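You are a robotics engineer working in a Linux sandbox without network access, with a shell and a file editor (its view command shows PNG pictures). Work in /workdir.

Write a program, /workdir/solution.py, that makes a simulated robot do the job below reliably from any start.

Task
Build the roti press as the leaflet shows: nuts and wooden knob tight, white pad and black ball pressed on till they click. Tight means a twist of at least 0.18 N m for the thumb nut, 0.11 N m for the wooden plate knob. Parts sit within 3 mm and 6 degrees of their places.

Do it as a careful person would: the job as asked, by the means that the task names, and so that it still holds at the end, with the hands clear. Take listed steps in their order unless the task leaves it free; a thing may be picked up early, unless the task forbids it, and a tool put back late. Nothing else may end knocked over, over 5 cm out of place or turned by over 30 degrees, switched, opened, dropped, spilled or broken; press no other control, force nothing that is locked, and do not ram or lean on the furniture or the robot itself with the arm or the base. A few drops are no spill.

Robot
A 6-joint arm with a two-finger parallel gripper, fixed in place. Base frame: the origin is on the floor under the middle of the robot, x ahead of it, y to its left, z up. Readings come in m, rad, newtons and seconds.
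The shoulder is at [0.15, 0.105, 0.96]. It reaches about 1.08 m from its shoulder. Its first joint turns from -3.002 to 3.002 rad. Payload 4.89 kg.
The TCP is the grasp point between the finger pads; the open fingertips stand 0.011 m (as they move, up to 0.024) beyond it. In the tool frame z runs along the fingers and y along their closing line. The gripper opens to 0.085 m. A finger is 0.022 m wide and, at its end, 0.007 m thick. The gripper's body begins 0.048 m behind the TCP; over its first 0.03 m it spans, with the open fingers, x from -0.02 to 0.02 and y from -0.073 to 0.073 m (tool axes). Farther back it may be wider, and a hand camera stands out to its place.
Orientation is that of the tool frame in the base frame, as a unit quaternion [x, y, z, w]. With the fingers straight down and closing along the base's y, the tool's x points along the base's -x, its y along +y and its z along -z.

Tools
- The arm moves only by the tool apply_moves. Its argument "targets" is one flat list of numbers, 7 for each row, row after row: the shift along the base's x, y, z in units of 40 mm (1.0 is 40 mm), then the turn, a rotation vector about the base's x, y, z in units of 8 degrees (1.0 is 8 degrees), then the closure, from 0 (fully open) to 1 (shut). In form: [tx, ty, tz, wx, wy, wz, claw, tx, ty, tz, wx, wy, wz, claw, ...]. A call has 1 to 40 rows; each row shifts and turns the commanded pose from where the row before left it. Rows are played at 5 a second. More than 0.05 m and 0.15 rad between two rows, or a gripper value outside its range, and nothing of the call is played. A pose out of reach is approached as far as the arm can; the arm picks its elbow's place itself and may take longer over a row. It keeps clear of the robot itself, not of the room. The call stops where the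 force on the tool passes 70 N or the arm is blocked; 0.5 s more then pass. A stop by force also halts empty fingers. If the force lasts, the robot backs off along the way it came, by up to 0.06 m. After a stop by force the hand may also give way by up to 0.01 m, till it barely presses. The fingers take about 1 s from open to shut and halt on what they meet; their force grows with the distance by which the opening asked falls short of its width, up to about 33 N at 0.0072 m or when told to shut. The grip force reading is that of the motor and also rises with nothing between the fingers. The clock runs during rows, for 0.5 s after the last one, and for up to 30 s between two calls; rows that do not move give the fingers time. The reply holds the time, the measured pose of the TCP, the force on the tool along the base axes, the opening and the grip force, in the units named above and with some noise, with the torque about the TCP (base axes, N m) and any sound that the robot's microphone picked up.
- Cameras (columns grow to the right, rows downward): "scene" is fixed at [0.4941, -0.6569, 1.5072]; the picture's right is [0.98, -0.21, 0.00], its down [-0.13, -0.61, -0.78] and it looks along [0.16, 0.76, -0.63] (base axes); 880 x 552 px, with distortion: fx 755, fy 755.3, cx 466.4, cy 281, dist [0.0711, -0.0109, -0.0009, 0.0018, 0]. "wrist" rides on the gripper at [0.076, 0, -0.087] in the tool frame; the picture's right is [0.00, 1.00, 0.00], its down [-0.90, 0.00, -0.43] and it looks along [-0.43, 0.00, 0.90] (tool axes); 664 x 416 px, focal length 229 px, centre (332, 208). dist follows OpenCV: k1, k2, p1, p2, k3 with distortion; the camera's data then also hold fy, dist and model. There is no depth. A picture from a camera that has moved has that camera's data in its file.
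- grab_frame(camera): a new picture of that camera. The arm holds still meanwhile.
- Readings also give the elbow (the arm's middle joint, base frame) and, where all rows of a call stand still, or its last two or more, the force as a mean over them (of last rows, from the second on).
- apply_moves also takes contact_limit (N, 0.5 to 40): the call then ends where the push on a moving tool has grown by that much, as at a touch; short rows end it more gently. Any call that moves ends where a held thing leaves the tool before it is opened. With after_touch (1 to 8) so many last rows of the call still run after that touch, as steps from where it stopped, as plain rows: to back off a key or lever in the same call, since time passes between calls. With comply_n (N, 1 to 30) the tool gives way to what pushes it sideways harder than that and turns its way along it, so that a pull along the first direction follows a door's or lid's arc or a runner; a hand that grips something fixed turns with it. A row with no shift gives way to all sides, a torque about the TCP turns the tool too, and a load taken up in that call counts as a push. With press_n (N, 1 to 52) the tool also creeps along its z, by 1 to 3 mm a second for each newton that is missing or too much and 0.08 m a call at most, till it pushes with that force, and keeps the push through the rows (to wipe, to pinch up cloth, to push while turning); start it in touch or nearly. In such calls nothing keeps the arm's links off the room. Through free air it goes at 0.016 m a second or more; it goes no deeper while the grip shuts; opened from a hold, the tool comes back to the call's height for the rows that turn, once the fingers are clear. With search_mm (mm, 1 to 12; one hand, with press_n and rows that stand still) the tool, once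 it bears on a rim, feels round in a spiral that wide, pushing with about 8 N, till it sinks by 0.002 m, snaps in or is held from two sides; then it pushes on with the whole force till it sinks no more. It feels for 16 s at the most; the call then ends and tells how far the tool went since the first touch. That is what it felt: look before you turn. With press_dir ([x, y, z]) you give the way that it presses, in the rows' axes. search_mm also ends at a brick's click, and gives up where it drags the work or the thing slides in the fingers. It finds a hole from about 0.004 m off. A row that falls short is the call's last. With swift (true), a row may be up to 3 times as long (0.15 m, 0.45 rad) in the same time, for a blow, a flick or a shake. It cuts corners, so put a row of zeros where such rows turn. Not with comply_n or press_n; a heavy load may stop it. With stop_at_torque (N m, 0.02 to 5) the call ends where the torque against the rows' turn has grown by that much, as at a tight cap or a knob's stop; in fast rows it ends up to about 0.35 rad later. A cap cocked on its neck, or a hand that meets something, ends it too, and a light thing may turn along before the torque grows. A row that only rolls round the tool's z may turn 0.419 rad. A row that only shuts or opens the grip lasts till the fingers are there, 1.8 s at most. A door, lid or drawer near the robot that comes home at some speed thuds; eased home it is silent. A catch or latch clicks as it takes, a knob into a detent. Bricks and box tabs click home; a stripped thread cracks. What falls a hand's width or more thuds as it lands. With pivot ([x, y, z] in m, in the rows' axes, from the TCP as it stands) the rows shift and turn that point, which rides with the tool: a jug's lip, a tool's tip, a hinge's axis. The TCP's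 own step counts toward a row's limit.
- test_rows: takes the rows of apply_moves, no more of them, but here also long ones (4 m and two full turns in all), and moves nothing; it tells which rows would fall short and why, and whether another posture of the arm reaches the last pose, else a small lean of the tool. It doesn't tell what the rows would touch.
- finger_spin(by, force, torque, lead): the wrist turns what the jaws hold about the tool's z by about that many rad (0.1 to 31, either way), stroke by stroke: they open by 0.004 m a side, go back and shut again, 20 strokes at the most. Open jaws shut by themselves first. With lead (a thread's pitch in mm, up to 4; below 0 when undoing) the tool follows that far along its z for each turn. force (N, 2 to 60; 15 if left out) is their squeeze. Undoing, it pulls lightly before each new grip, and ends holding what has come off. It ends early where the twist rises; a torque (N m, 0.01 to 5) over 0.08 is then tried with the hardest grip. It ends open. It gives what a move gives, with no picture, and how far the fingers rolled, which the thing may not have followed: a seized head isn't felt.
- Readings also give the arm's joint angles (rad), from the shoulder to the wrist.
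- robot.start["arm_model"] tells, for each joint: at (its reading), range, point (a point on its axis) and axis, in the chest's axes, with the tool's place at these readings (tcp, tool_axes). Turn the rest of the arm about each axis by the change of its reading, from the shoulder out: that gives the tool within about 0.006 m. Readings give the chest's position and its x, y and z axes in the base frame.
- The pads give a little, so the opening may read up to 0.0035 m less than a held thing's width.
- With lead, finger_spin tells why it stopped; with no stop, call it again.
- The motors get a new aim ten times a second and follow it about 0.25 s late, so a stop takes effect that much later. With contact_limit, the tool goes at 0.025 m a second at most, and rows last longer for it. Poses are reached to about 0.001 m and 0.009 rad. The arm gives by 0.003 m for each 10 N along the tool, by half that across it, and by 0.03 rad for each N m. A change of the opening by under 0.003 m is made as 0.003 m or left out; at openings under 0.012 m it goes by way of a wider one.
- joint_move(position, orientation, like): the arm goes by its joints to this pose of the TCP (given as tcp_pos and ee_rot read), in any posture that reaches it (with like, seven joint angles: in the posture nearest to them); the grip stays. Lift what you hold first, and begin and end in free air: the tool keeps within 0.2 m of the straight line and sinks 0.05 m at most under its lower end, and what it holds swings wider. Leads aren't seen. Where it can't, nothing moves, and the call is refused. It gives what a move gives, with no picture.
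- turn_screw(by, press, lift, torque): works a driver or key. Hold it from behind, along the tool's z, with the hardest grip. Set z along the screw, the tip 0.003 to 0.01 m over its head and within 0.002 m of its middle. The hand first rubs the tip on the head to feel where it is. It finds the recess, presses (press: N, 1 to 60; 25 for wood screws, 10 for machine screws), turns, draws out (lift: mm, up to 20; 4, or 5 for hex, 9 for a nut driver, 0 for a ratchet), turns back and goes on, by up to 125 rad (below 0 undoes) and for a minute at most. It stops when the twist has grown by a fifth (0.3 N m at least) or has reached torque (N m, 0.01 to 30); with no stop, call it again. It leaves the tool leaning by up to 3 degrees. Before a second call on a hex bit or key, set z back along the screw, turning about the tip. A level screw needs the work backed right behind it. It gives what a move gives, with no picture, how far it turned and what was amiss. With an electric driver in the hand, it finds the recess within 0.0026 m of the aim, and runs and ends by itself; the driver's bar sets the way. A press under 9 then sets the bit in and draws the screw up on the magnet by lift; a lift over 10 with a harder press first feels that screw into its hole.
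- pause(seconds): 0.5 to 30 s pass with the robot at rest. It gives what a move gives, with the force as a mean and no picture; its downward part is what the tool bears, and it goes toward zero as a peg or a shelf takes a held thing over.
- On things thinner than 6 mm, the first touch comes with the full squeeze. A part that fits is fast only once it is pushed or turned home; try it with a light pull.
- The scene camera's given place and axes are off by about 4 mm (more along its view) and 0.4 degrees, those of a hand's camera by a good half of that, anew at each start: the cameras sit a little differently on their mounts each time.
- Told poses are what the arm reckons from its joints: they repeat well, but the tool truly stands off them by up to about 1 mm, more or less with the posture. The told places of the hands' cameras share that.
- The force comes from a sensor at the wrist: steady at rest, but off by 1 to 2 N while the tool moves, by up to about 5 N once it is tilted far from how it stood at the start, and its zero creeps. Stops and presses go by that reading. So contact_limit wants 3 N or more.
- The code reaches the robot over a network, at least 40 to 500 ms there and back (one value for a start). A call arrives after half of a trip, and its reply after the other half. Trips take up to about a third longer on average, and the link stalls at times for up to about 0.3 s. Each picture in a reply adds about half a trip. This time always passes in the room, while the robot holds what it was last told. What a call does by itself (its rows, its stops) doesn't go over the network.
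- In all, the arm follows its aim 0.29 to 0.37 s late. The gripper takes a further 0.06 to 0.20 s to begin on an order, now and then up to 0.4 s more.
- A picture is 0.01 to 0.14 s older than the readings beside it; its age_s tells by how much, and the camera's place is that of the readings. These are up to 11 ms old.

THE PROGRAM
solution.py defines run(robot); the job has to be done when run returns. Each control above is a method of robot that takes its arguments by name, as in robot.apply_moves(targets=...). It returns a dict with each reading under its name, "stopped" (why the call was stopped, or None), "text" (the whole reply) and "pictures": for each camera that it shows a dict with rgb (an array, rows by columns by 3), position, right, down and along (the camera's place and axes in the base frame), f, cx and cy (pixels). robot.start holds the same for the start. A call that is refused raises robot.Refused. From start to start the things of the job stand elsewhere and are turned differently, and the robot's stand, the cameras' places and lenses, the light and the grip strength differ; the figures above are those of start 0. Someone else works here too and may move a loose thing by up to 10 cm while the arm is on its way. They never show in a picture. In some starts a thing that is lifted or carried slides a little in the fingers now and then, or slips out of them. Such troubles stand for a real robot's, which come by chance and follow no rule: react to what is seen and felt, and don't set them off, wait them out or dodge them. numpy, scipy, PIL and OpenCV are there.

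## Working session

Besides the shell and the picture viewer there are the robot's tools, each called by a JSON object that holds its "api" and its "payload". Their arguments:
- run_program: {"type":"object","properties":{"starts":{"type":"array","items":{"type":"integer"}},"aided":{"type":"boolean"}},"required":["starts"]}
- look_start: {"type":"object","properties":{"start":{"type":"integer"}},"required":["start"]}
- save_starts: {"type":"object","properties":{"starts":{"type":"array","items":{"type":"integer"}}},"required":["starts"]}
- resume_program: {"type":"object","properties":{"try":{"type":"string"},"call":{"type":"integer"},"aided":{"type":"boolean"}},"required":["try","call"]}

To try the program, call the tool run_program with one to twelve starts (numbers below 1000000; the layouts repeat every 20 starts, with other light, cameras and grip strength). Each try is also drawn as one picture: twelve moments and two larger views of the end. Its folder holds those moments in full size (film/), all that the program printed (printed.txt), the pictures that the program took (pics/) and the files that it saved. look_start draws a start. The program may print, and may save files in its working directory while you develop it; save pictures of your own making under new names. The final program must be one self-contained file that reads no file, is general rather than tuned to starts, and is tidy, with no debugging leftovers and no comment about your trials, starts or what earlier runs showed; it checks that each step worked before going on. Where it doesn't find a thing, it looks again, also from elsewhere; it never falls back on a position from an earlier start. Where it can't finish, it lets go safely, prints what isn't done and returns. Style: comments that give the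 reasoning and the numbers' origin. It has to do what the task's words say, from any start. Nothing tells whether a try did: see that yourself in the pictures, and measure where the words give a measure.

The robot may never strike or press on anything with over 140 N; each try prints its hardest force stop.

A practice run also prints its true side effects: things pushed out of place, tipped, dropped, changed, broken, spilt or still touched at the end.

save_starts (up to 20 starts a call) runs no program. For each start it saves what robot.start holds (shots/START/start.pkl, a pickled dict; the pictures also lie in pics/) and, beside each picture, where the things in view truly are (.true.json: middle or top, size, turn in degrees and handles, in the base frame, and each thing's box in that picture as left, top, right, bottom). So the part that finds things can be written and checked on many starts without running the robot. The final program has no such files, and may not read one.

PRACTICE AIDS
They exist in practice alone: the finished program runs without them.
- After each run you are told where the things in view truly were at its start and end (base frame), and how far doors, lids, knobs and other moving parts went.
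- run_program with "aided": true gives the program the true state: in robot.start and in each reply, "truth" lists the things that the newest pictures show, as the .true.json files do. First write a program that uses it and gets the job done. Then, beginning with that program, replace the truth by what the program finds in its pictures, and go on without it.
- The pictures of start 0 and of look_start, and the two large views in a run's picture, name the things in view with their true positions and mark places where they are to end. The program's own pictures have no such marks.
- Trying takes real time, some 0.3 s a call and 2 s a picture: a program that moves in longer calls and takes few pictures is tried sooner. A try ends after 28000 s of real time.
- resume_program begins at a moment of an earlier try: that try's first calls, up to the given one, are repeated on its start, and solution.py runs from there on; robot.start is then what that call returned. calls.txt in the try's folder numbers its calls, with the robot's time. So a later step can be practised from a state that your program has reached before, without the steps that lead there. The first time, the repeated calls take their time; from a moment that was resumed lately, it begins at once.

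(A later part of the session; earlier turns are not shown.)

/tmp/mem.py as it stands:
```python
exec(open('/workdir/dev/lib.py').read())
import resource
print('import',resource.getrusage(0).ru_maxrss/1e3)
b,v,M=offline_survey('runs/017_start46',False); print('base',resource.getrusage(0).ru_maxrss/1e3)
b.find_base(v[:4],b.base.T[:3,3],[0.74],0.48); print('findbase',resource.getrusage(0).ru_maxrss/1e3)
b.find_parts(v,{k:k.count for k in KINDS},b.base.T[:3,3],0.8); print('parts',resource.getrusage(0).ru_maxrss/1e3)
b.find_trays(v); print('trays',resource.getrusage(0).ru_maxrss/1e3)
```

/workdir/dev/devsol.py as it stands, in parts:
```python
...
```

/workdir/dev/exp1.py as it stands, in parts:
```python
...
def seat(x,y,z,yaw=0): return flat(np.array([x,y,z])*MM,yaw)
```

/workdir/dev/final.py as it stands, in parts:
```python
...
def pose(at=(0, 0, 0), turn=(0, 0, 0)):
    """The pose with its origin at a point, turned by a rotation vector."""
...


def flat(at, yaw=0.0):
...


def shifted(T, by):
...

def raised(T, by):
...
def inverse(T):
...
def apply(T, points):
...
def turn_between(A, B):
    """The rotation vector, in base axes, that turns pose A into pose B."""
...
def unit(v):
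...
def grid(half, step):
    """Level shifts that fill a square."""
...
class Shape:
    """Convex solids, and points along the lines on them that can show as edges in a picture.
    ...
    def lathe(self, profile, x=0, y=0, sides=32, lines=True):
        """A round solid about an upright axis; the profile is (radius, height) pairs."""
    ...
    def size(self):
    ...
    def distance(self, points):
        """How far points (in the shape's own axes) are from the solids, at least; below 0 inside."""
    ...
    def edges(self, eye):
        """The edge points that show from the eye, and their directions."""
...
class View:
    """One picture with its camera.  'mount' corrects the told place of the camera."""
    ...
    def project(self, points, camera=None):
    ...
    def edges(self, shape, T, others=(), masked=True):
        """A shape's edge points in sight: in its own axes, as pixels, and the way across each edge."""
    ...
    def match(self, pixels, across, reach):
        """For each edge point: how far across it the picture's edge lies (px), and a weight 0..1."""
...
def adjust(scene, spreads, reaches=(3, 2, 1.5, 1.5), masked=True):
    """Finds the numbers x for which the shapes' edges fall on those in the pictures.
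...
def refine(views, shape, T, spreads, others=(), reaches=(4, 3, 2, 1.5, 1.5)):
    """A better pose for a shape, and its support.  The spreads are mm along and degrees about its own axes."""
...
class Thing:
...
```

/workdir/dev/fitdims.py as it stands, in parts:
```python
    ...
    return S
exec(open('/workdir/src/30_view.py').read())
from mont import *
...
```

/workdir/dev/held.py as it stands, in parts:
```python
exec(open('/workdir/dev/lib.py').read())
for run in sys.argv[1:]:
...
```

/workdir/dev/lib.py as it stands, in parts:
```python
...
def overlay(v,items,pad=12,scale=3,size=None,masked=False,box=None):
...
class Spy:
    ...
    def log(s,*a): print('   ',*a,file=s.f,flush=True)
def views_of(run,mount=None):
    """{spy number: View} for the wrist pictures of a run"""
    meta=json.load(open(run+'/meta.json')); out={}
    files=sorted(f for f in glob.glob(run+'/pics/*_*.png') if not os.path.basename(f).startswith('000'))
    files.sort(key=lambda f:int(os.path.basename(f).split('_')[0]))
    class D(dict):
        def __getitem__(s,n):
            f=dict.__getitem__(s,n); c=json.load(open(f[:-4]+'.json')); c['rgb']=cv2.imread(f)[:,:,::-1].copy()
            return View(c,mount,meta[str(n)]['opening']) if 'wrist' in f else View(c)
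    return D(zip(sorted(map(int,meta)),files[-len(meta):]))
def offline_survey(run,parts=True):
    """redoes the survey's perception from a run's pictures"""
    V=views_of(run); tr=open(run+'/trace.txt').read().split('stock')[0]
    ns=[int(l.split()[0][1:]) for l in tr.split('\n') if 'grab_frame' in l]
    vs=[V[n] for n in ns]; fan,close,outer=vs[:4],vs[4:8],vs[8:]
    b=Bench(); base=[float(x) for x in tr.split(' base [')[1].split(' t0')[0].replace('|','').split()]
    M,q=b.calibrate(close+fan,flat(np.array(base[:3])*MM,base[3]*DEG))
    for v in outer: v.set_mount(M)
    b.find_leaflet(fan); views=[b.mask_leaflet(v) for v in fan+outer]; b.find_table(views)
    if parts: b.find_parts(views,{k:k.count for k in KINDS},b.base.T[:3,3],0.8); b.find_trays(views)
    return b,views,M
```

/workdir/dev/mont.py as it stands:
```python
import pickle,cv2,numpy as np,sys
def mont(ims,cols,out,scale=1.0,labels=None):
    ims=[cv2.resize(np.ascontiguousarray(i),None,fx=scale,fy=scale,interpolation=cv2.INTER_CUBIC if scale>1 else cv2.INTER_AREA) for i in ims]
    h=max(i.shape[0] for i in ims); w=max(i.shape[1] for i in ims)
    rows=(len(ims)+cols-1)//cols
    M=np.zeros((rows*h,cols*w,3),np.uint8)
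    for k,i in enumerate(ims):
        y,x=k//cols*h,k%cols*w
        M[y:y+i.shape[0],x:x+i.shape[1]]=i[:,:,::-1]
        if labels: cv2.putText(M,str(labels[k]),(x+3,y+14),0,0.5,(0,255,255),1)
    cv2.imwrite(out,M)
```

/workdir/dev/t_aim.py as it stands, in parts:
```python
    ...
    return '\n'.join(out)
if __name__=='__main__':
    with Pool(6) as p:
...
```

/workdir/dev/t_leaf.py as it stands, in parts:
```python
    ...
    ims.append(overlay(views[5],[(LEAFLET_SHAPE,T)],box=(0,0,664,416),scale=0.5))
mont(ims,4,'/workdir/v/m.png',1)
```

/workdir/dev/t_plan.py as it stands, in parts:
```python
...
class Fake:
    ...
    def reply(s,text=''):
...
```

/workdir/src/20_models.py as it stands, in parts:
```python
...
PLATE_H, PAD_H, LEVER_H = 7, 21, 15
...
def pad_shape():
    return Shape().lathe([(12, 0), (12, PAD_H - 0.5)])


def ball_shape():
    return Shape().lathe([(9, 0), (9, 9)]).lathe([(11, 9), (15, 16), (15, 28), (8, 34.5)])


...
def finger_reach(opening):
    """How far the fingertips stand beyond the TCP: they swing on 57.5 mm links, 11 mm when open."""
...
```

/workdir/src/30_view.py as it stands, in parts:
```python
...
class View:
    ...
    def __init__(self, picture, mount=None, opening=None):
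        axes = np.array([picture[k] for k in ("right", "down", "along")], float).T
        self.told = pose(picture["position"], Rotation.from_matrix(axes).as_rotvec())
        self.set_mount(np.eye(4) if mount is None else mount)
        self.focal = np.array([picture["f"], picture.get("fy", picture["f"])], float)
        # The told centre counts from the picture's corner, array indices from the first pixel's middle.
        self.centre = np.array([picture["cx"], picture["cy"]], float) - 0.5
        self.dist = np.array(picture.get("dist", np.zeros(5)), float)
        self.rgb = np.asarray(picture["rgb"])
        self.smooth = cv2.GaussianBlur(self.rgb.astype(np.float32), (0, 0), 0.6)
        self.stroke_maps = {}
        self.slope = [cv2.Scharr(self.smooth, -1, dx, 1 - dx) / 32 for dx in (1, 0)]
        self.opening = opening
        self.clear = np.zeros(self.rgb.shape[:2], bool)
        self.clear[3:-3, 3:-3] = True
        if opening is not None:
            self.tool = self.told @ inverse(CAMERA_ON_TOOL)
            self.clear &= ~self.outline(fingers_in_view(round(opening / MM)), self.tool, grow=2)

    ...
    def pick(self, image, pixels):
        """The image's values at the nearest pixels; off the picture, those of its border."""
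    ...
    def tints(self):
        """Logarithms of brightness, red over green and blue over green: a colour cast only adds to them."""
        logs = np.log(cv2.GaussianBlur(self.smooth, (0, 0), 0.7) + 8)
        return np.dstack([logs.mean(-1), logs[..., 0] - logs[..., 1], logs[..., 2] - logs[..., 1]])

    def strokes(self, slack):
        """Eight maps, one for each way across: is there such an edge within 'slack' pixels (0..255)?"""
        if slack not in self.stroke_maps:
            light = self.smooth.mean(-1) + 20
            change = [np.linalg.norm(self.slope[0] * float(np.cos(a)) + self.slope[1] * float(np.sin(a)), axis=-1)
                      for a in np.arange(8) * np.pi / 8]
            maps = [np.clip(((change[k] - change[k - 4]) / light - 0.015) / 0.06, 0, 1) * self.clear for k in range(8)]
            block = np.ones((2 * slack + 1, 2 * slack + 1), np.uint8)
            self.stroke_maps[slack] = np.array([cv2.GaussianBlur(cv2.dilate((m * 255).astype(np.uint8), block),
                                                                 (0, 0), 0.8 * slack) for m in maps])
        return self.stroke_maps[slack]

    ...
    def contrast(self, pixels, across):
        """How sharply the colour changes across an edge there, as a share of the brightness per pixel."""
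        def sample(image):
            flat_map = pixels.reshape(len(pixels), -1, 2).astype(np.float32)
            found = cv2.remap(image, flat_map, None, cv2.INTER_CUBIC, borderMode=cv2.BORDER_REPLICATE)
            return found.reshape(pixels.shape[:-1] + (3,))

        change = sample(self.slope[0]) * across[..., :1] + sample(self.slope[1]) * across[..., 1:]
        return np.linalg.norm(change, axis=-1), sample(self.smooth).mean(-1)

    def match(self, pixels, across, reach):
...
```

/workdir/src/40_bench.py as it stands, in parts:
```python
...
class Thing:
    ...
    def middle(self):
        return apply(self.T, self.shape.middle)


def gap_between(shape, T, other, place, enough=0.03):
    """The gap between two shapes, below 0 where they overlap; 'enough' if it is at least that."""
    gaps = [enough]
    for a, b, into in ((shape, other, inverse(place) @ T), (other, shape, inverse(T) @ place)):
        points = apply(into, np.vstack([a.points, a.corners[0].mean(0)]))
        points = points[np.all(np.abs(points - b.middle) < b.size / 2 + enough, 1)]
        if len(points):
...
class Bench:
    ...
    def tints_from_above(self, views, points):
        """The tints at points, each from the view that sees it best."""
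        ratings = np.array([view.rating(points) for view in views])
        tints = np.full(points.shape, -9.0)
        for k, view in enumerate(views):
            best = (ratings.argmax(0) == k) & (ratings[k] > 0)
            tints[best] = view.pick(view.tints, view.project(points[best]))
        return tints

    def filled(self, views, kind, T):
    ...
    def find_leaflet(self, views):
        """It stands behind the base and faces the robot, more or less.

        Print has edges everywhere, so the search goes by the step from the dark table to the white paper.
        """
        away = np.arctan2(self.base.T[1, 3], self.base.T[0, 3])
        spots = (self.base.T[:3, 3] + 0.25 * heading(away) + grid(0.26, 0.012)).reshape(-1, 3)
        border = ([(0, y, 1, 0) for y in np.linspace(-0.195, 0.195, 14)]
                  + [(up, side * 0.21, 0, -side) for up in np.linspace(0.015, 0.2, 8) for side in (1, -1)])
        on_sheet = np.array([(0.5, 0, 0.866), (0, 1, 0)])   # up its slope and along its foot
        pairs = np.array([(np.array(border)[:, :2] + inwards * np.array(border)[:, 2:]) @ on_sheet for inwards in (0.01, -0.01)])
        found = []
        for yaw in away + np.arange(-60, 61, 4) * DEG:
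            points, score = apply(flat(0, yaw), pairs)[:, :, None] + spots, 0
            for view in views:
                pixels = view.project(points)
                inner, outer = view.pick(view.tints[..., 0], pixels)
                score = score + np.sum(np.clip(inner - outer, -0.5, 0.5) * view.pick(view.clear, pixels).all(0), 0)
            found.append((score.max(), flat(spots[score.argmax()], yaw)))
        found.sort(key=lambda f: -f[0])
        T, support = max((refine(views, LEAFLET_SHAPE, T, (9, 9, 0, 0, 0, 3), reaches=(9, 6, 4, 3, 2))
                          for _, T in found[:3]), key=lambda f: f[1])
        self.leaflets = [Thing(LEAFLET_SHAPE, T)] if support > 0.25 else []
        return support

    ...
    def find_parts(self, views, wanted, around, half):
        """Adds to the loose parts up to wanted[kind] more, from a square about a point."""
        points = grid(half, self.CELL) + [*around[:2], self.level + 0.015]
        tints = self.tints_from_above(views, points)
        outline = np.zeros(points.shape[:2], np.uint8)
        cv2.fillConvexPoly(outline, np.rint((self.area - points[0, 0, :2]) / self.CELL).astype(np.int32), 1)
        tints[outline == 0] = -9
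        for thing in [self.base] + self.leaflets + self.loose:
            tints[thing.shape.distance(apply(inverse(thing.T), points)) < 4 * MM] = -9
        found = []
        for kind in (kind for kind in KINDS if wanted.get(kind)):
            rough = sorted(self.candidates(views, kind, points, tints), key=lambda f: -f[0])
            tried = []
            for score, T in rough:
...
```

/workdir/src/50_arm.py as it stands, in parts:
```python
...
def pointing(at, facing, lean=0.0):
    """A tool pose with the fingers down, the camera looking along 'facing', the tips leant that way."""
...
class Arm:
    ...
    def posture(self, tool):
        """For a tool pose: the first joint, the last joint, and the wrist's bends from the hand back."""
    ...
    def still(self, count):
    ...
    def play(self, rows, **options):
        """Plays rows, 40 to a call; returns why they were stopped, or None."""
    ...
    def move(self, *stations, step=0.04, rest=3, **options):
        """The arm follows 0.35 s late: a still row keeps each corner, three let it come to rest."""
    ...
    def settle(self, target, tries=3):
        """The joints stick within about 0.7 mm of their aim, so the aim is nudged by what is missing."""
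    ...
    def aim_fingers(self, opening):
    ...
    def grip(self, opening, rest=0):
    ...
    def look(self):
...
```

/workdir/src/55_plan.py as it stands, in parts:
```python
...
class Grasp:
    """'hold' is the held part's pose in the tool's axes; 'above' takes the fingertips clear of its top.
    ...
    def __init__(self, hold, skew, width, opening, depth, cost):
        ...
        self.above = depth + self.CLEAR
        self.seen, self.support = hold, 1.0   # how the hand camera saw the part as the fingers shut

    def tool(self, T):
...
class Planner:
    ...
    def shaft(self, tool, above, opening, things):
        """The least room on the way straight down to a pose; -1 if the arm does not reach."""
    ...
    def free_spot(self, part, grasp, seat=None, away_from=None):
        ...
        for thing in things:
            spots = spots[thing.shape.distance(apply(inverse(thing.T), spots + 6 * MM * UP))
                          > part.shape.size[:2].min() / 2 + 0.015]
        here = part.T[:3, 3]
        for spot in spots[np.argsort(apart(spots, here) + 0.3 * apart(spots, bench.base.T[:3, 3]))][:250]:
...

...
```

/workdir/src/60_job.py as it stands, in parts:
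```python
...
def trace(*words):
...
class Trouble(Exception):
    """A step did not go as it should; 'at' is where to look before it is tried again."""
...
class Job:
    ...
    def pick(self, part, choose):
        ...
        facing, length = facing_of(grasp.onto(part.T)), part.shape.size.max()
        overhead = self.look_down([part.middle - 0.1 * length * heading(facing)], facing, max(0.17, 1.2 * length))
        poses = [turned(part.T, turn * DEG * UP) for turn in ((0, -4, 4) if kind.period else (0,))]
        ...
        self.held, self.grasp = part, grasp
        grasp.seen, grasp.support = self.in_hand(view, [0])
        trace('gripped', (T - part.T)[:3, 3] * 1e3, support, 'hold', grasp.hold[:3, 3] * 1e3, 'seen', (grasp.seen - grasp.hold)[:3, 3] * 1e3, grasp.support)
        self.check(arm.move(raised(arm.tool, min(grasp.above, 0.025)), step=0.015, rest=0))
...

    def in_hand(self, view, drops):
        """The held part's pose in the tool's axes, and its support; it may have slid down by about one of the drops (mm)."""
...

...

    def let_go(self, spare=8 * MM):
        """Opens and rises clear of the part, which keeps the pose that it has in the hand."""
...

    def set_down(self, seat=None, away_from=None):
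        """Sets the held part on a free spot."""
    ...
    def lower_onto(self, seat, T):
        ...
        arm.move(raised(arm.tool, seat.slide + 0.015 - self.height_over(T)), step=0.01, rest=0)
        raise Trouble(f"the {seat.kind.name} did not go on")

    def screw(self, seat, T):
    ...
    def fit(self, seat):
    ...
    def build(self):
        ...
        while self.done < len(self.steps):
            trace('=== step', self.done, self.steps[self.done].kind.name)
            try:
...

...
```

```bash
cd /workdir && cat > dev/t_hold.py <<'E'
exec(open('/workdir/dev/lib.py').read())
import re
K={k.name:k for k in KINDS}
def pairs(run):
    tr=open(run+'/trace.txt').read().split('\n'); m=json.load(open(run+'/meta.json'))
    mount=np.array(re.search(r'mount \[([^\]]*)\]',' '.join(tr)).group(1).split(),float)*MM
    b,views,M=offline_survey(run,False); V=views_of(run,M); out=[]; g=None
    def true(n):
        d=m[str(n)]; T=pose(d['tcp'],Rotation.from_quat(d['q']).as_rotvec())
        return min((apply(inverse(T),t['centre']) for t in d['truth'] if 'base' not in t['name']),key=lambda p:np.linalg.norm(p-[0,0,0.022]))
    for l in tr:
        w=l.split()
        if 'grab_frame' in l: n=int(w[0][1:])
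        if w[:1]==['overhead']: kind=K[l.split('overhead ')[1].split(' [')[0]]
        if w[:1]==['both']:
            x=[float(t) for t in l.split('[')[1].split(' t0')[0].replace('|','').split()]; T=flat(np.array(x[:3])*MM,x[3]*DEG)
        if w[:1]==['gripped']:
            v=V[n]; F,_=refine([v],kind.shape,T,(2 if kind not in(PLATE,LEVER) else .3,2,0,0,0,3*(kind.period>0))); g=(n,inverse(v.tool)@F)
        if w[:2]==['in','hand'] and g:
            out.append((run[5:],kind.name,dict.__getitem__(V,g[0]),m[str(g[0])]['opening'],dict.__getitem__(V,n),m[str(n)]['opening'],M,g[1],(true(n)-true(g[0]))*1e3)); g=None
    return out
if __name__=='__main__':
    P=[]
    for r in sys.argv[1:]: P+=pairs(r)
    pickle.dump(P,open('/workdir/dev/pairs.pkl','wb')); print(len(P))
E
python3 dev/t_hold.py runs/015_start35 runs/015_start12 runs/014_start14 runs/016* runs/017_start20 runs/017_start46
cat > dev/t_hold2.py <<'E'
exec(open('/workdir/dev/lib.py').read())
K={k.name:k for k in KINDS}
def load(f,M,o):
    c=json.load(open(f[:-4]+'.json')); c['rgb']=cv2.imread(f)[:,:,::-1].copy(); return View(c,M,o)
def joint(v,kind,hold,starts,sx=4,sz=5):
    fits=[]
    for x0,z0 in starts:
        place=lambda x: v.tool@pose((x0*MM+x[0],0,z0*MM+x[1]))@hold
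        x,q=adjust(lambda x:[(v,v.pose,kind.shape,place(x),())],[sx*MM,sz*MM],(3,2,1.5,1.5))
        fits.append((q,x*1e3+(x0,z0)))
    return max(fits,key=lambda f:f[0])
res={}
for run,k,f0,o0,f1,o1,M,hold,true in pickle.load(open('/workdir/dev/pairs.pkl','rb')):
    kind=K[k]; v0,v1=load(f0,M,o0),load(f1,M,o1)
    q0,a=joint(v0,kind,hold,[(0,0)]); q1,b=joint(v1,kind,hold,[(0,0),(0,4),(0,8),(0,12),(-3,0),(3,0)])
    d=b-a
    if np.abs(true).max()>1.8: print(run,k,'true',true[[0,2]],'diff',d,'abs',b,'%.2f %.2f'%(q0,q1))
    else: res.setdefault(k,[]).append(np.r_[d,b])
for k,r in res.items(): print(k,len(r),'mean',np.mean(r,0),'sd',np.std(r,0),'max',np.abs(r).max(0))
E
python3 dev/t_hold2.py
```

```text
177
015_start35 low block true [0.39 4.2 ] diff [-0.42  4.98] abs [-0.13  4.54] 0.87 0.95
015_start35 wooden knob true [48.65 45.05] diff [ 1.12 -1.75] abs [ 1.22 -1.9 ] 0.83 0.82
015_start35 tall block true [-0.1   6.52] diff [0.28 5.82] abs [0.43 5.58] 0.84 0.86
015_start35 tall block true [0.85 7.4 ] diff [0.07 6.57] abs [-0.25  7.02] 0.81 0.82
015_start35 lever true [-1.74  4.05] diff [-2.56  4.9 ] abs [-4.46  5.34] 0.92 0.64
015_start12 wooden knob true [137.03  44.39] diff [ 0.38 -0.05] abs [-0.24  0.75] 0.83 0.81
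015_start12 black ball true [-141.61  100.56] diff [ 0.32 -0.33] abs [-0.55  1.01] 0.82 0.74
014_start14 upper plate true [-0.84  6.17] diff [-0.83  7.66] abs [-0.57  8.56] 0.70 0.53
014_start14 wooden knob true [-12.36  48.91] diff [0.12 0.23] abs [-0.5   1.06] 0.83 0.88
016_start21 upper plate true [0.06 4.1 ] diff [-0.43  5.28] abs [-0.43  5.34] 0.75 0.63
016_start21 wooden knob true [164.08  44.98] diff [-0.07  0.44] abs [-0.02  0.38] 0.84 0.84
016_start21 cap true [-0.34  2.5 ] diff [0.61 2.1 ] abs [-0.17  3.24] 0.89 0.93
016_start21 black ball true [-130.04  117.16] diff [ 0.62 -0.67] abs [0.07 0.1 ] 0.85 0.73
016_start22 wooden knob true [90.02 44.93] diff [ 1.5  -2.41] abs [ 1.04 -1.77] 0.86 0.78
016_start22 black ball true [-145.08  131.54] diff [ 0.62 -0.69] abs [-0.59  1.04] 0.76 0.72
016_start28 wooden knob true [-54.97  -5.7 ] diff [ 1.47 -2.16] abs [ 1.49 -2.18] 0.84 0.87
016_start28 black ball true [ 59.61 130.6 ] diff [ 1.94 -2.15] abs [ 1.32 -1.24] 0.80 0.72
016_start29 low block true [-0.18  2.6 ] diff [0.18 2.35] abs [0.29 2.17] 0.85 0.89
016_start29 low block true [-0.16  8.79] diff [0.29 8.47] abs [0.08 8.79] 0.89 0.90
016_start29 wooden knob true [-32.73  47.46] diff [-0.43  0.84] abs [-0.42  0.82] 0.86 0.89
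016_start29 black ball true [-69.77 129.55] diff [ 2.15 -2.43] abs [ 1.19 -1.01] 0.77 0.65
016_start33 low block true [-0.08  3.2 ] diff [-0.32  3.27] abs [0.56 1.9 ] 0.85 0.93
016_start33 wooden knob true [-22.89  49.8 ] diff [-0.65  1.48] abs [-0.54  1.34] 0.89 0.81
016_start33 white pad true [2.4  0.49] diff [ 3.29 -1.79] abs [ 2.62 -0.75] 0.89 0.81
016_start33 black ball true [-134.44  113.26] diff [ 0.87 -1.17] abs [-0.61  1.26] 0.77 0.77
016_start36 low block true [-0.44  3.9 ] diff [-0.16  4.32] abs [-0.42  4.72] 0.81 0.92
016_start36 wooden knob true [59.28 48.11] diff [ 0.83 -1.58] abs [ 1.16 -2.02] 0.84 0.81
016_start36 tall block true [-0.87  4.5 ] diff [0.29 4.77] abs [-0.    5.23] 0.84 0.81
016_start36 black ball true [-86.76 129.86] diff [ 0.22 -0.22] abs [-0.51  0.83] 0.78 0.77
017_start20 wooden knob true [-40.96  53.05] diff [ 0.52 -0.63] abs [ 0.57 -0.69] 0.82 0.83
017_start20 tall block true [-0.08 11.8 ] diff [-0.2  12.31] abs [ 0.09 11.91] 0.87 0.87
017_start20 lever true [-1.21  3.35] diff [-6.59  2.3 ] abs [-7.67  2.8 ] 0.76 0.75
017_start20 cap true [-0.7  2. ] diff [-0.62  3.37] abs [-1.    3.91] 0.87 0.90
017_start20 thumb nut true [-2.12  0.8 ] diff [ 0.08 -3.28] abs [-1.57 -1.22] 0.74 0.84
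017_start46 wooden knob true [55.93 59.77] diff [-0.25  0.52] abs [0.02 0.17] 0.88 0.80
017_start46 black ball true [27.05 84.03] diff [ 0.58 -0.63] abs [0.06 0.1 ] 0.77 0.76
low block 17 mean [-0.38  0.38 -0.12  0.06] sd [0.32 0.35 0.27 0.38] max [0.95 0.98 0.65 0.76]
upper plate 10 mean [ 0.04 -0.24  0.05 -0.16] sd [0.08 0.21 0.14 0.39] max [0.17 0.55 0.26 0.66]
cap 38 mean [-0.09  0.12 -0.47  0.65] sd [0.29 0.34 0.29 0.4 ] max [0.77 0.94 1.04 1.47]
thumb nut 39 mean [ 0.04 -0.18 -0.08 -0.05] sd [0.91 1.24 0.51 0.73] max [1.97 2.86 1.19 1.56]
white pad 10 mean [ 0.5  -1.08 -0.19 -0.13] sd [0.35 0.58 0.34 0.54] max [1.16 2.18 0.54 1.27]
tall block 18 mean [-0.16  0.21 -0.15  0.2 ] sd [0.38 0.39 0.41 0.47] max [0.74 0.83 1.15 1.4 ]
lever 9 mean [ 0.97 -0.4  -0.95 -0.15] sd [2.26 0.89 1.92 1.  ] max [4.59 1.92 3.16 1.35]
```

```bash
cd /workdir && python3 - <<'E'
import glob,re,numpy as np
np.set_printoptions(precision=1,suppress=True,linewidth=200)
R={};G={};TT={}
for f in sorted(glob.glob('runs/01[4-7]*/trace.txt')):
    for l in open(f):
        w=l.split()
        if w[:1]==['overhead']: k=l.split('overhead ')[1].split(' [')[0]
        if w[:1]==['both'] and float(w[w.index('over')-1])>0.5: R.setdefault(k,[]).append(float(w[w.index('floor')+1]))
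for k,r in R.items(): print(k,len(r),'%.2f sd %.2f'%(np.mean(r),np.std(r)),np.sort(r) if len(r)<25 else np.percentile(r,[0,10,90,100]))
E
cat > dev/t_x.py <<'E'
exec(open('/workdir/dev/lib.py').read())
ims=[]
for run,step,kind in [('runs/017_start46',16,BALL),('runs/016_start29',16,BALL),('runs/017_start20',8,PAD)]:
    b,views,M=offline_survey(run,False); V=views_of(run,M); tr=open(run+'/trace.txt').read().split('\n')
    def pics(tag):
        out=[]; on=False
        for i,l in enumerate(tr):
            if '=== step' in l: on=l.split()[2]==str(step)
            if on and 'grab_frame' in l and tr[i+1].strip().startswith(tag): out.append((int(l.split()[0][1:]),tr[i+1]))
        return out[0]
    n,l=pics('both'); x=[float(t) for t in l.split('[')[1].split(' t0')[0].replace('|','').split()]
    T=flat(np.array(x[:3])*MM,x[3]*DEG); T[2,3]=b.level+4*MM
    for v in (V[pics('overhead')[0]],V[n],V[pics('gripped')[0]]):
        im=overlay(v,[(kind.shape,T)],pad=10,size=(330,330)); ims.append(im)
    v=V[n]; P=v.project(apply(T,kind.shape.middle)).astype(int); im=v.rgb[P[1]-45:P[1]+45,P[0]-45:P[0]+45]; ims.append(cv2.resize((255*(im/255)**0.5).astype(np.uint8),(330,330),interpolation=cv2.INTER_CUBIC))
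mont(ims,4,'/workdir/v/m.png',1)
E
python3 dev/t_x.py
```

```text
low block 43 -0.25 sd 0.42 [-1.4 -0.8  0.3  0.5]
upper plate 21 -1.20 sd 0.31 [-1.8 -1.6 -1.5 -1.5 -1.5 -1.4 -1.4 -1.4 -1.3 -1.3 -1.2 -1.2 -1.2 -1.1 -1.1 -1.  -0.9 -0.9 -0.8 -0.6 -0.6]
cap 65 -0.11 sd 0.36 [-1.1 -0.5  0.4  0.8]
thumb nut 65 -0.23 sd 0.46 [-1.6 -0.8  0.4  0.8]
wooden knob 20 -0.55 sd 0.36 [-1.2 -1.1 -1.  -0.9 -0.8 -0.8 -0.7 -0.7 -0.7 -0.6 -0.5 -0.5 -0.4 -0.3 -0.3 -0.3 -0.2 -0.1 -0.   0.2]
white pad 20 -1.13 sd 0.35 [-1.9 -1.8 -1.5 -1.5 -1.3 -1.3 -1.3 -1.2 -1.1 -1.1 -1.1 -1.1 -1.1 -1.  -0.9 -0.9 -0.8 -0.7 -0.7 -0.4]
tall block 48 -0.10 sd 0.41 [-1.3 -0.6  0.4  0.7]
lever 21 -0.90 sd 0.41 [-2.  -1.4 -1.3 -1.3 -1.1 -1.1 -1.1 -1.  -1.  -1.  -0.9 -0.9 -0.8 -0.8 -0.8 -0.7 -0.5 -0.5 -0.4 -0.2 -0.2]
black ball 9 -1.33 sd 0.45 [-2.4 -1.6 -1.5 -1.4 -1.1 -1.1 -1.1 -1.  -0.7]
```

View /workdir/v/m.png

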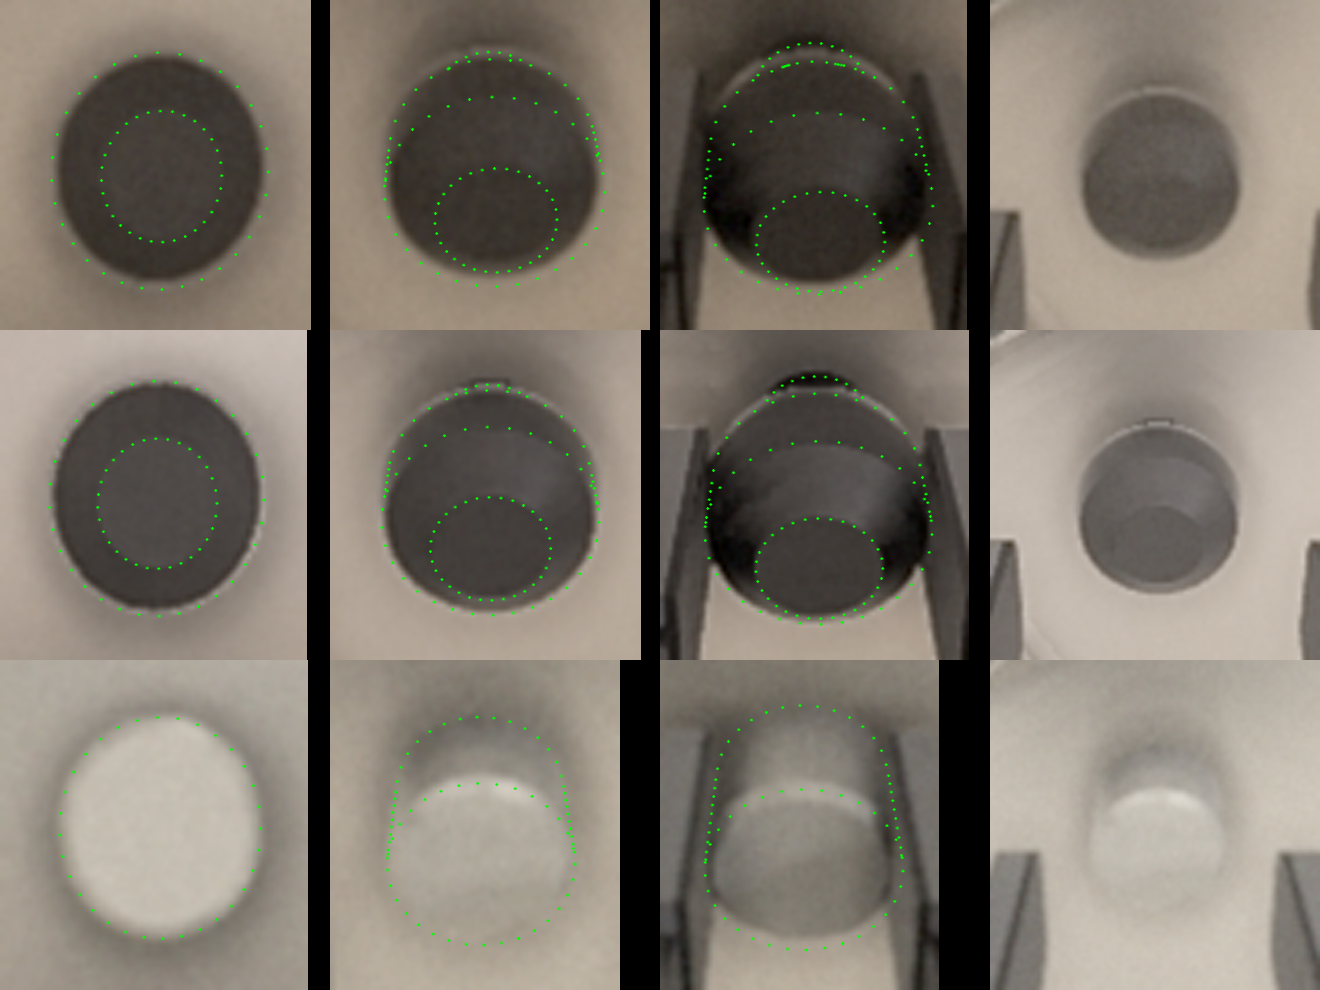

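```bash
cd /workdir && cat > dev/ed.py <<'E'
def edit(p,*pairs):
    p='/workdir/src/'+p; s=open(p).read()
    for a,b in pairs:
        assert s.count(a)==1,(a,s.count(a))
        s=s.replace(a,b)
    open(p,'w').write(s)
def between(p,a,b,new):
    p='/workdir/src/'+p; s=open(p).read(); assert s.count(a)==1,(a,s.count(a))
    i=s.index(a); j=s.index(b,i) if b else len(s)
    open(p,'w').write(s[:i]+new+s[j:])
E
python3 - <<'E'
exec(open('/workdir/dev/ed.py').read())
between('60_job.py','    def in_hand(self, view, drops):','    def let_go(','''    def fit_held(self, view, starts, spreads):
        """The best fit of the held part as (motion, support).

        A motion is a shift and a turn about the grip point, in the tool's axes.
        """
        free = np.eye(6)[np.array(spreads) > 0]
        fits = []
        for start in starts:
            def scene(x):
                return [(view, view.pose, self.held.shape, view.tool @ self.moved_hold(start + x @ free), ())]

            x, support = adjust(scene, free @ spreads)
            fits.append((start + x @ free, support))
        return max(fits, key=lambda fit: fit[1])

    def moved_hold(self, motion):
        centre = apply(self.grasp.hold, self.held.kind.grips[0][0])
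        return pose(centre + motion[:3], motion[3:]) @ shifted(self.grasp.hold, -centre)

    def check_hold(self, view):
        """Allows for a slide between the pads; False if the part is not seen in a known way."""
        grasp, kind = self.grasp, self.held.kind
        starts = [np.array([x, 0, z, 0, 0, 0]) * MM for x, z in ((0, 0), (0, 4), (0, 8), (0, 12), (3, 0), (-3, 0))]
        slide, support = self.fit_held(view, starts, (4 * MM, 0, 5 * MM, 0, 0, 0))
        # A fit is good to 0.2 mm across the line of sight, but only to 1 mm along it.
        sight = np.r_[unit(apply(grasp.hold, kind.shape.middle) - CAMERA_ON_TOOL[:3, 3]), 0, 0, 0]
        along = slide @ sight
        slid = np.linalg.norm(slide - along * sight) > 0.6 * MM or abs(along) > 3.3 * MM
        trace('in hand', slide[:3] * 1e3, support, 'slid', slid)
        # The lever's narrow bar tells too little of its place; its round axle finds the slots by itself.
        if slid and support > 0.45 and kind is not LEVER:
            grasp.hold = self.moved_hold(slide - sight * min(0, slide[2]) / sight[2])   # nothing slides upwards
        if kind is BALL:
            # The ball can also roll between the fingers; its flat top shows that.
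            starts = [np.r_[0, 0, 0, turn] for turn in grid(6 * DEG, 6 * DEG).reshape(-1, 3)]
            roll, better = self.fit_held(view, starts, (0, 0, MM, 3 * DEG, 3 * DEG, 0))
            trace('rolled', np.degrees(roll[3:]), better)
            if better > support + 0.1:
                grasp.hold, support = self.moved_hold(roll), better
        return support > 0.42

''')
edit('60_job.py',
('''        grasp.seen, grasp.support = self.in_hand(view, [0])
''',''),
(""", 'seen', (grasp.seen - grasp.hold)[:3, 3] * 1e3, grasp.support)""",")"),
('''        raise Trouble(f"the {seat.kind.name} did not go on")
''','''        # It may sit in the fingers otherwise than it seems, so the next try begins with a new grasp.
        self.set_down(seat)
        raise Trouble(f"the {seat.kind.name} did not go on", self.bench.loose[-1].middle)
'''))
edit('55_plan.py',('''        self.seen, self.support = hold, 1.0   # how the hand camera saw the part as the fingers shut
''',''))
E
cat > dev/t_hold2.py <<'E'
exec(open('/workdir/dev/lib.py').read())
K={k.name:k for k in KINDS}
def load(f,M,o):
    c=json.load(open(f[:-4]+'.json')); c['rgb']=cv2.imread(f)[:,:,::-1].copy(); return View(c,M,o)
res={}
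j=Job.__new__(Job)
for run,k,f0,o0,f1,o1,M,hold,true in pickle.load(open('/workdir/dev/pairs.pkl','rb')):
    kind=K[k]; j.held=Thing(kind.shape,None,kind); j.grasp=Grasp(hold,0,0,0,0,0)
    ok=j.check_hold(load(f1,M,o1)); d=(j.grasp.hold-hold)[:3,3]*1e3
    if np.abs(true).max()>30: true=true*0
    if np.abs(true).max()>1.8 or not ok or np.abs(d).max()>0: print(run,k,'true',true[[0,2]],'applied',d,np.degrees(turn_between(hold,j.grasp.hold)) if kind is BALL else '',ok)
E
python3 dev/t_hold2.py
```

```text
015_start35 low block true [0.39 4.2 ] applied [-0.13  0.    4.54]  True
015_start35 tall block true [-0.1   6.52] applied [0.43 0.   5.58]  True
015_start35 tall block true [0.85 7.4 ] applied [-0.25  0.    7.02]  True
015_start35 lever true [-1.74  4.05] applied [0. 0. 0.]  True
014_start14 upper plate true [-0.84  6.17] applied [-0.57  0.    8.56]  True
016_start21 upper plate true [0.06 4.1 ] applied [-0.43  0.    5.34]  True
016_start21 cap true [-0.34  2.5 ] applied [-0.17  0.    3.24]  True
016_start21 black ball true [-0.  0.] applied [ 0.78 -0.19  0.41] [ 0.51  2.03 -0.  ] True
016_start28 black ball true [0. 0.] applied [ 0.72 -0.14  0.21] [ 0.37  1.86 -0.  ] True
016_start29 low block true [-0.18  2.6 ] applied [0.29 0.   2.17]  True
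016_start29 low block true [-0.16  8.79] applied [0.08 0.   8.79]  True
016_start29 black ball true [-0.  0.] applied [ 0.78 -0.2   0.23] [ 0.51  2.02 -0.  ] True
016_start33 low block true [-0.08  3.2 ] applied [0.56 0.   1.9 ]  True
016_start33 white pad true [2.4  0.49] applied [ 2.1 -0.   0. ]  True
016_start36 low block true [-0.44  3.9 ] applied [-0.42  0.    4.72]  True
016_start36 tall block true [-0.87  4.5 ] applied [-0.    0.    5.23]  True
016_start36 black ball true [-0.  0.] applied [ 0.9  -0.21  0.48] [ 0.55  2.33 -0.  ] True
017_start20 tall block true [-0.08 11.8 ] applied [ 0.09  0.   11.91]  True
017_start20 lever true [-1.21  3.35] applied [0. 0. 0.]  True
017_start20 cap true [-0.7  2. ] applied [-1.    0.    3.91]  True
017_start20 thumb nut true [-2.12  0.8 ] applied [-2.44 -0.    0.  ]  True
```

```bash
cd /workdir && cat > dev/t_x.py <<'E'
exec(open('/workdir/dev/lib.py').read())
from scipy.optimize import minimize
cases={BALL:[],PAD:[]}
for run in glob.glob('runs/016*')+['runs/017_start46','runs/015_start12','runs/014_start10']:
    b,views,M=offline_survey(run,False); V=views_of(run,M); tr=open(run+'/trace.txt').read().split('\n')
    for step,kind in ((16,BALL),(8,PAD)):
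        def pics(tag):
            out=[]; on=False
            for i,l in enumerate(tr):
                if '=== step' in l: on=l.split()[2]==str(step)
                if on and 'grab_frame' in l and tr[i+1].strip().startswith(tag): out.append((int(l.split()[0][1:]),tr[i+1]))
            return out[-1] if tag!='in hand' else out[0]
        n,l=pics('both'); x=[float(t) for t in l.split('[')[1].split(' t0')[0].replace('|','').split()]
        T=flat(np.array(x[:3])*MM,x[3]*DEG); T[2,3]+=(-float(l.split('floor ')[1].split()[0])-0.2)*MM
        g=V[pics('gripped')[0]]; h=V[pics('in hand')[0]]
        cases[kind].append(([V[pics('overhead')[0]],V[n]],T,g,h))
def cost(S,cs):
    tot=[]
    for vs,T,g,h in cs:
        F,_=refine(vs,S,T,(2,2,0,0,0,0),reaches=(2,1.5)); G,_=refine([g],S,F,(.05,2,0,0,0,0),reaches=(2,1.5))
        for v,P in [(vs[0],F),(vs[1],F),(g,G),(h,h.tool@inverse(g.tool)@G)]:
            own,px,ac=v.edges(S,P); off,w=v.match(px,ac,2); tot.append(np.mean(np.minimum(2*w,1)*np.exp(-off**2/0.5)))
    return np.mean(tot)
for kind,make,p in [(BALL,lambda p:Shape().lathe([(p[0],0),(p[0],9)]).lathe([(p[1],9),(p[2],p[3]),(p[2],p[4]),(p[5],p[6])]),[9,11,15,16,28,8,34.5]),(PAD,lambda p:Shape().lathe([(p[0],0),(p[0],p[1])]),[12,20.5])]:
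    p=np.array(p,float); best=cost(make(p),cases[kind]); print(kind.name,p,best)
    for step in (0.8,0.4,0.4,0.2):
        for k in range(len(p)):
            for s in (step,-step):
                q=p.copy(); q[k]+=s; c=cost(make(q),cases[kind])
                if c>best+0.001: p,best=q,c; break
        print(p,'%.3f'%best)
E
time python3 dev/t_x.py
```

```text
black ball [ 9.  11.  15.  16.  28.   8.  34.5] 0.46647436998434316
[ 9.8 11.  14.2 15.2 28.   8.  34.5] 0.651
[ 9.8 11.  14.2 15.2 28.   8.  34.1] 0.656
[ 9.8 11.  14.2 15.2 28.   8.  34.1] 0.656
[ 9.8 11.  14.4 15.4 27.8  8.  34.3] 0.705
white pad [12.  20.5] 0.5951555594000719
[12.  19.7] 0.654
[12.  19.7] 0.654
[12.  19.7] 0.654
[12.  19.7] 0.654
real	0m36.849s
user	0m33.403s
sys	0m1.817s
```

```bash
cd /workdir && python3 - <<'E'
exec(open('/workdir/dev/ed.py').read())
edit('20_models.py',
("lathe([(9, 0), (9, 9)]).lathe([(11, 9), (15, 16), (15, 28), (8, 34.5)])","lathe([(9.8, 0), (9.8, 9)]).lathe([(11, 9), (14.4, 15.4), (14.4, 27.8), (8, 34.3)])"),
("(12, PAD_H - 0.5)","(12, PAD_H - 1.3)"))
E
sed -i "s/T=flat(np.array(x\[:3\])\*MM,x\[3\]\*DEG)$/T=flat(np.array(x[:3])*MM,x[3]*DEG); T[2,3]+=1.2*MM*(kind in(BALL,PAD))/" dev/t_hold.py
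python3 dev/t_hold.py runs/015_start12 runs/016* runs/017_start46 runs/014_start10 && python3 dev/t_hold2.py | grep 'ball\|pad'; grep -h rolled runs/00*/trace.txt runs/014*/trace.txt | grep -v fingers | head
```

```text
153
016_start33 white pad true [2.4  0.49] applied [ 2.16 -0.    0.  ]  True
    rolled [ 0.38  2.25 -0.02] 0.83
    rolled [-0.77 -0.3   0.  ] 0.83
```

```bash
cd /workdir && python3 - <<'E'
exec(open('/workdir/dev/ed.py').read())
edit('30_view.py',
('''        self.rgb = np.asarray(picture["rgb"])
        self.smooth = cv2.GaussianBlur(self.rgb.astype(np.float32), (0, 0), 0.6)
        self.stroke_maps = {}
        self.slope = [cv2.Scharr(self.smooth, -1, dx, 1 - dx) / 32 for dx in (1, 0)]
        self.opening = opening
''','''        self.rgb = np.asarray(picture["rgb"])
        smooth = cv2.GaussianBlur(self.rgb.astype(np.float32), (0, 0), 0.6)
        self.light = np.rint(smooth.mean(-1)).astype(np.uint8)
        self.slope = [np.rint(cv2.Scharr(smooth, -1, dx, 1 - dx)).astype(np.int16) for dx in (1, 0)]   # 32 times
        self.stroke_maps = {}
'''),
('''        logs = np.log(cv2.GaussianBlur(self.smooth, (0, 0), 0.7) + 8)
        return np.dstack([logs.mean(-1), logs[..., 0] - logs[..., 1], logs[..., 2] - logs[..., 1]])
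''','''        red, green, blue = np.log(cv2.GaussianBlur(self.rgb.astype(np.float32), (0, 0), 0.9) + 8).transpose(2, 0, 1)
        return np.dstack([(red + green + blue) / 3, red - green, blue - green]).astype(np.float16)
'''),
('''            light = self.smooth.mean(-1) + 20
            change = [np.linalg.norm(self.slope[0] * float(np.cos(a)) + self.slope[1] * float(np.sin(a)), axis=-1)
                      for a in np.arange(8) * np.pi / 8]
            maps = [np.clip(((change[k] - change[k - 4]) / light - 0.015) / 0.06, 0, 1) * self.clear for k in range(8)]
''','''            right, down = (slope.astype(np.float32) / 32 for slope in self.slope)
            change = [np.linalg.norm(right * np.cos(a) + down * np.sin(a), axis=-1) / (self.light + np.float32(20))
                      for a in np.arange(8, dtype=np.float32) * np.pi / 8]
            maps = (np.clip((change[k] - change[k - 4] - 0.015) / 0.06, 0, 1) * self.clear for k in range(8))
'''),
('''        """How sharply the colour changes across an edge there, as a share of the brightness per pixel."""
        def sample(image):
            flat_map = pixels.reshape(len(pixels), -1, 2).astype(np.float32)
            found = cv2.remap(image, flat_map, None, cv2.INTER_CUBIC, borderMode=cv2.BORDER_REPLICATE)
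            return found.reshape(pixels.shape[:-1] + (3,))

        change = sample(self.slope[0]) * across[..., :1] + sample(self.slope[1]) * across[..., 1:]
        return np.linalg.norm(change, axis=-1), sample(self.smooth).mean(-1)
''','''        """How much the colour changes per pixel across an edge there, and the brightness."""
        right, down, light = (cv2.remap(image, pixels.astype(np.float32), None, cv2.INTER_CUBIC,
                                        borderMode=cv2.BORDER_REPLICATE) for image in self.slope + [self.light])
        return np.linalg.norm(right * across[..., :1] + down * across[..., 1:], axis=-1) / 32, light.astype(float)
'''))
edit('40_bench.py',
('''            tints[thing.shape.distance(apply(inverse(thing.T), points)) < 4 * MM] = -9
''','''            tints[thing.covers(points, 4 * MM)] = -9
'''),
('''        return apply(self.T, self.shape.middle)
''','''        return apply(self.T, self.shape.middle)

    def covers(self, points, margin):
        """Which points lie in the thing or within a margin of it."""
        own = apply(inverse(self.T), points)
        near = np.all(np.abs(own - self.shape.middle) < self.shape.size / 2 + margin, -1)
        near[near] = self.shape.distance(own[near]) < margin
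        return near
'''),
('''        ratings = np.array([view.rating(points) for view in views])
        tints = np.full(points.shape, -9.0)
        for k, view in enumerate(views):
            best = (ratings.argmax(0) == k) & (ratings[k] > 0)
            tints[best] = view.pick(view.tints, view.project(points[best]))
        return tints
''','''        tints, best = np.full(points.shape, -9.0), np.zeros(points.shape[:-1])
        for view in views:
            rating = view.rating(points)
            better, best = rating > best, np.maximum(rating, best)
            tints[better] = view.pick(view.tints, view.project(points[better]))
        return tints
'''),
("inner, outer = view.pick(view.tints[..., 0], pixels)","inner, outer = view.pick(view.tints[..., 0], pixels).astype(float)"))
edit('55_plan.py',
('''            spots = spots[thing.shape.distance(apply(inverse(thing.T), spots + 6 * MM * UP))
                          > part.shape.size[:2].min() / 2 + 0.015]
''','''            spots = spots[~thing.covers(spots + 6 * MM * UP, part.shape.size[:2].min() / 2 + 0.015)]
'''))
E
python3 /tmp/mem.py; cp dev/b3.pkl /tmp/b3.pkl; time python3 dev/mkbench.py 3 5 12 | cut -c1-120; python3 - <<'E'
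import pickle,numpy as np
a=pickle.load(open('/tmp/b3.pkl','rb')); b=pickle.load(open('/workdir/dev/b3.pkl','rb'))
print([round(1e3*min(np.linalg.norm((T-U)[:3,3]) for l,U in b['loose'] if l==k),1) for k,T in a['loose']])
E
```

```text
import 85.832
base 198.036
findbase 199.524
parts 257.356
trays 257.356
3
     17
     min score 0.69
     cap [741.9 123.3 743.9 | 133.7 t0.0] gap -2.8 edge -58.0..-6.2 z4.0
     thumb nut [995.2 122.8 742.7 | 0.0 t0.0] gap -4.5 edge -30.2..-4.5 z2.8
5
     17
     min score 0.71
     cap [687.5 84.4 745.5 | 132.5 t0.0] gap -4.5 edge -7.5..44.0 z5.0
12
     17
     min score 0.75
     tall block [784.5 113.1 744.3 | 112.5 t0.0] gap -4.2 edge -43.0..-3.5 z3.9
[np.float64(0.6), np.float64(0.3), np.float64(0.6), np.float64(0.4), np.float64(0.3), np.float64(0.5), np.float64(0.4), np.float64(0.4), np.float64(0.4), np.float64(0.4), np.float64(0.6), np.float64(0.6), np.float64(0.3), np.float64(0.9), np.float64(0.4), np.float64(1.7), np.float64(0.5)]
real	1m7.017s
user	1m6.774s
sys	0m0.807s
```

```bash
cd /workdir && cat > dev/measure.py <<'E'
_leave = Job.leave
def leave(self):
    if self.done == 17:
        arm = self.arm
        for seat, part in zip(self.steps, self.bench.fitted):
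            if not seat.torque: continue
            at, _, width, _ = part.kind.grips[0]
            tools = [pointing(apply(part.T, at) + (finger_reach(width) - 0.005) * UP, f * DEG) for f in range(0, 360, 15)]
            others = self.plan.others(part)
            tool = max(tools, key=lambda T: min(self.plan.shaft(T, 0.03, width + 0.008, others), 0.006) - abs(arm.posture(T)[1]) * MM)
            arm.aim_fingers(width + 0.008); self.go(raised(tool, 0.03)); arm.move(tool); arm.settle(tool); arm.grip(0, rest=2)
            def yaw():
                arm.look(); t = min(self.robot.truth, key=lambda t: np.linalg.norm(np.array(t['centre']) - part.middle)); return t['yaw'] if t['name'][:5] in ('thumb', 'woode') else None
            m0 = arm.reply['wrist_torque'][2]; y0 = yaw(); out = []
            for k in range(10):
                arm.play([arm.row(turn=UP * 1.5 * DEG)] + arm.still(1)); out.append(arm.reply['wrist_torque'][2] - m0)
            trace('UNDO', part.kind.name, np.array(out), 'true yaw', y0, yaw())
            arm.grip(width + 0.008); arm.move(raised(tool, 0.03))
    _leave(self)
Job.leave = leave
E
(cat dev/devsol.py; echo "exec(open('/workdir/dev/measure.py').read())") > solution.py; python3 dev/t_plan.py 9 2>&1 | tail -5 | cut -c1-200
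```

```text
    return [(view, view.pose, self.held.shape, view.tool @ self.moved_hold(start + x @ free), ())]
                   ^^^^^^^^^
AttributeError: 'FV' object has no attribute 'pose'
   low block lean 0 q6 52 w20/32;
start 9 done 0 sim 12 cpu 1
```

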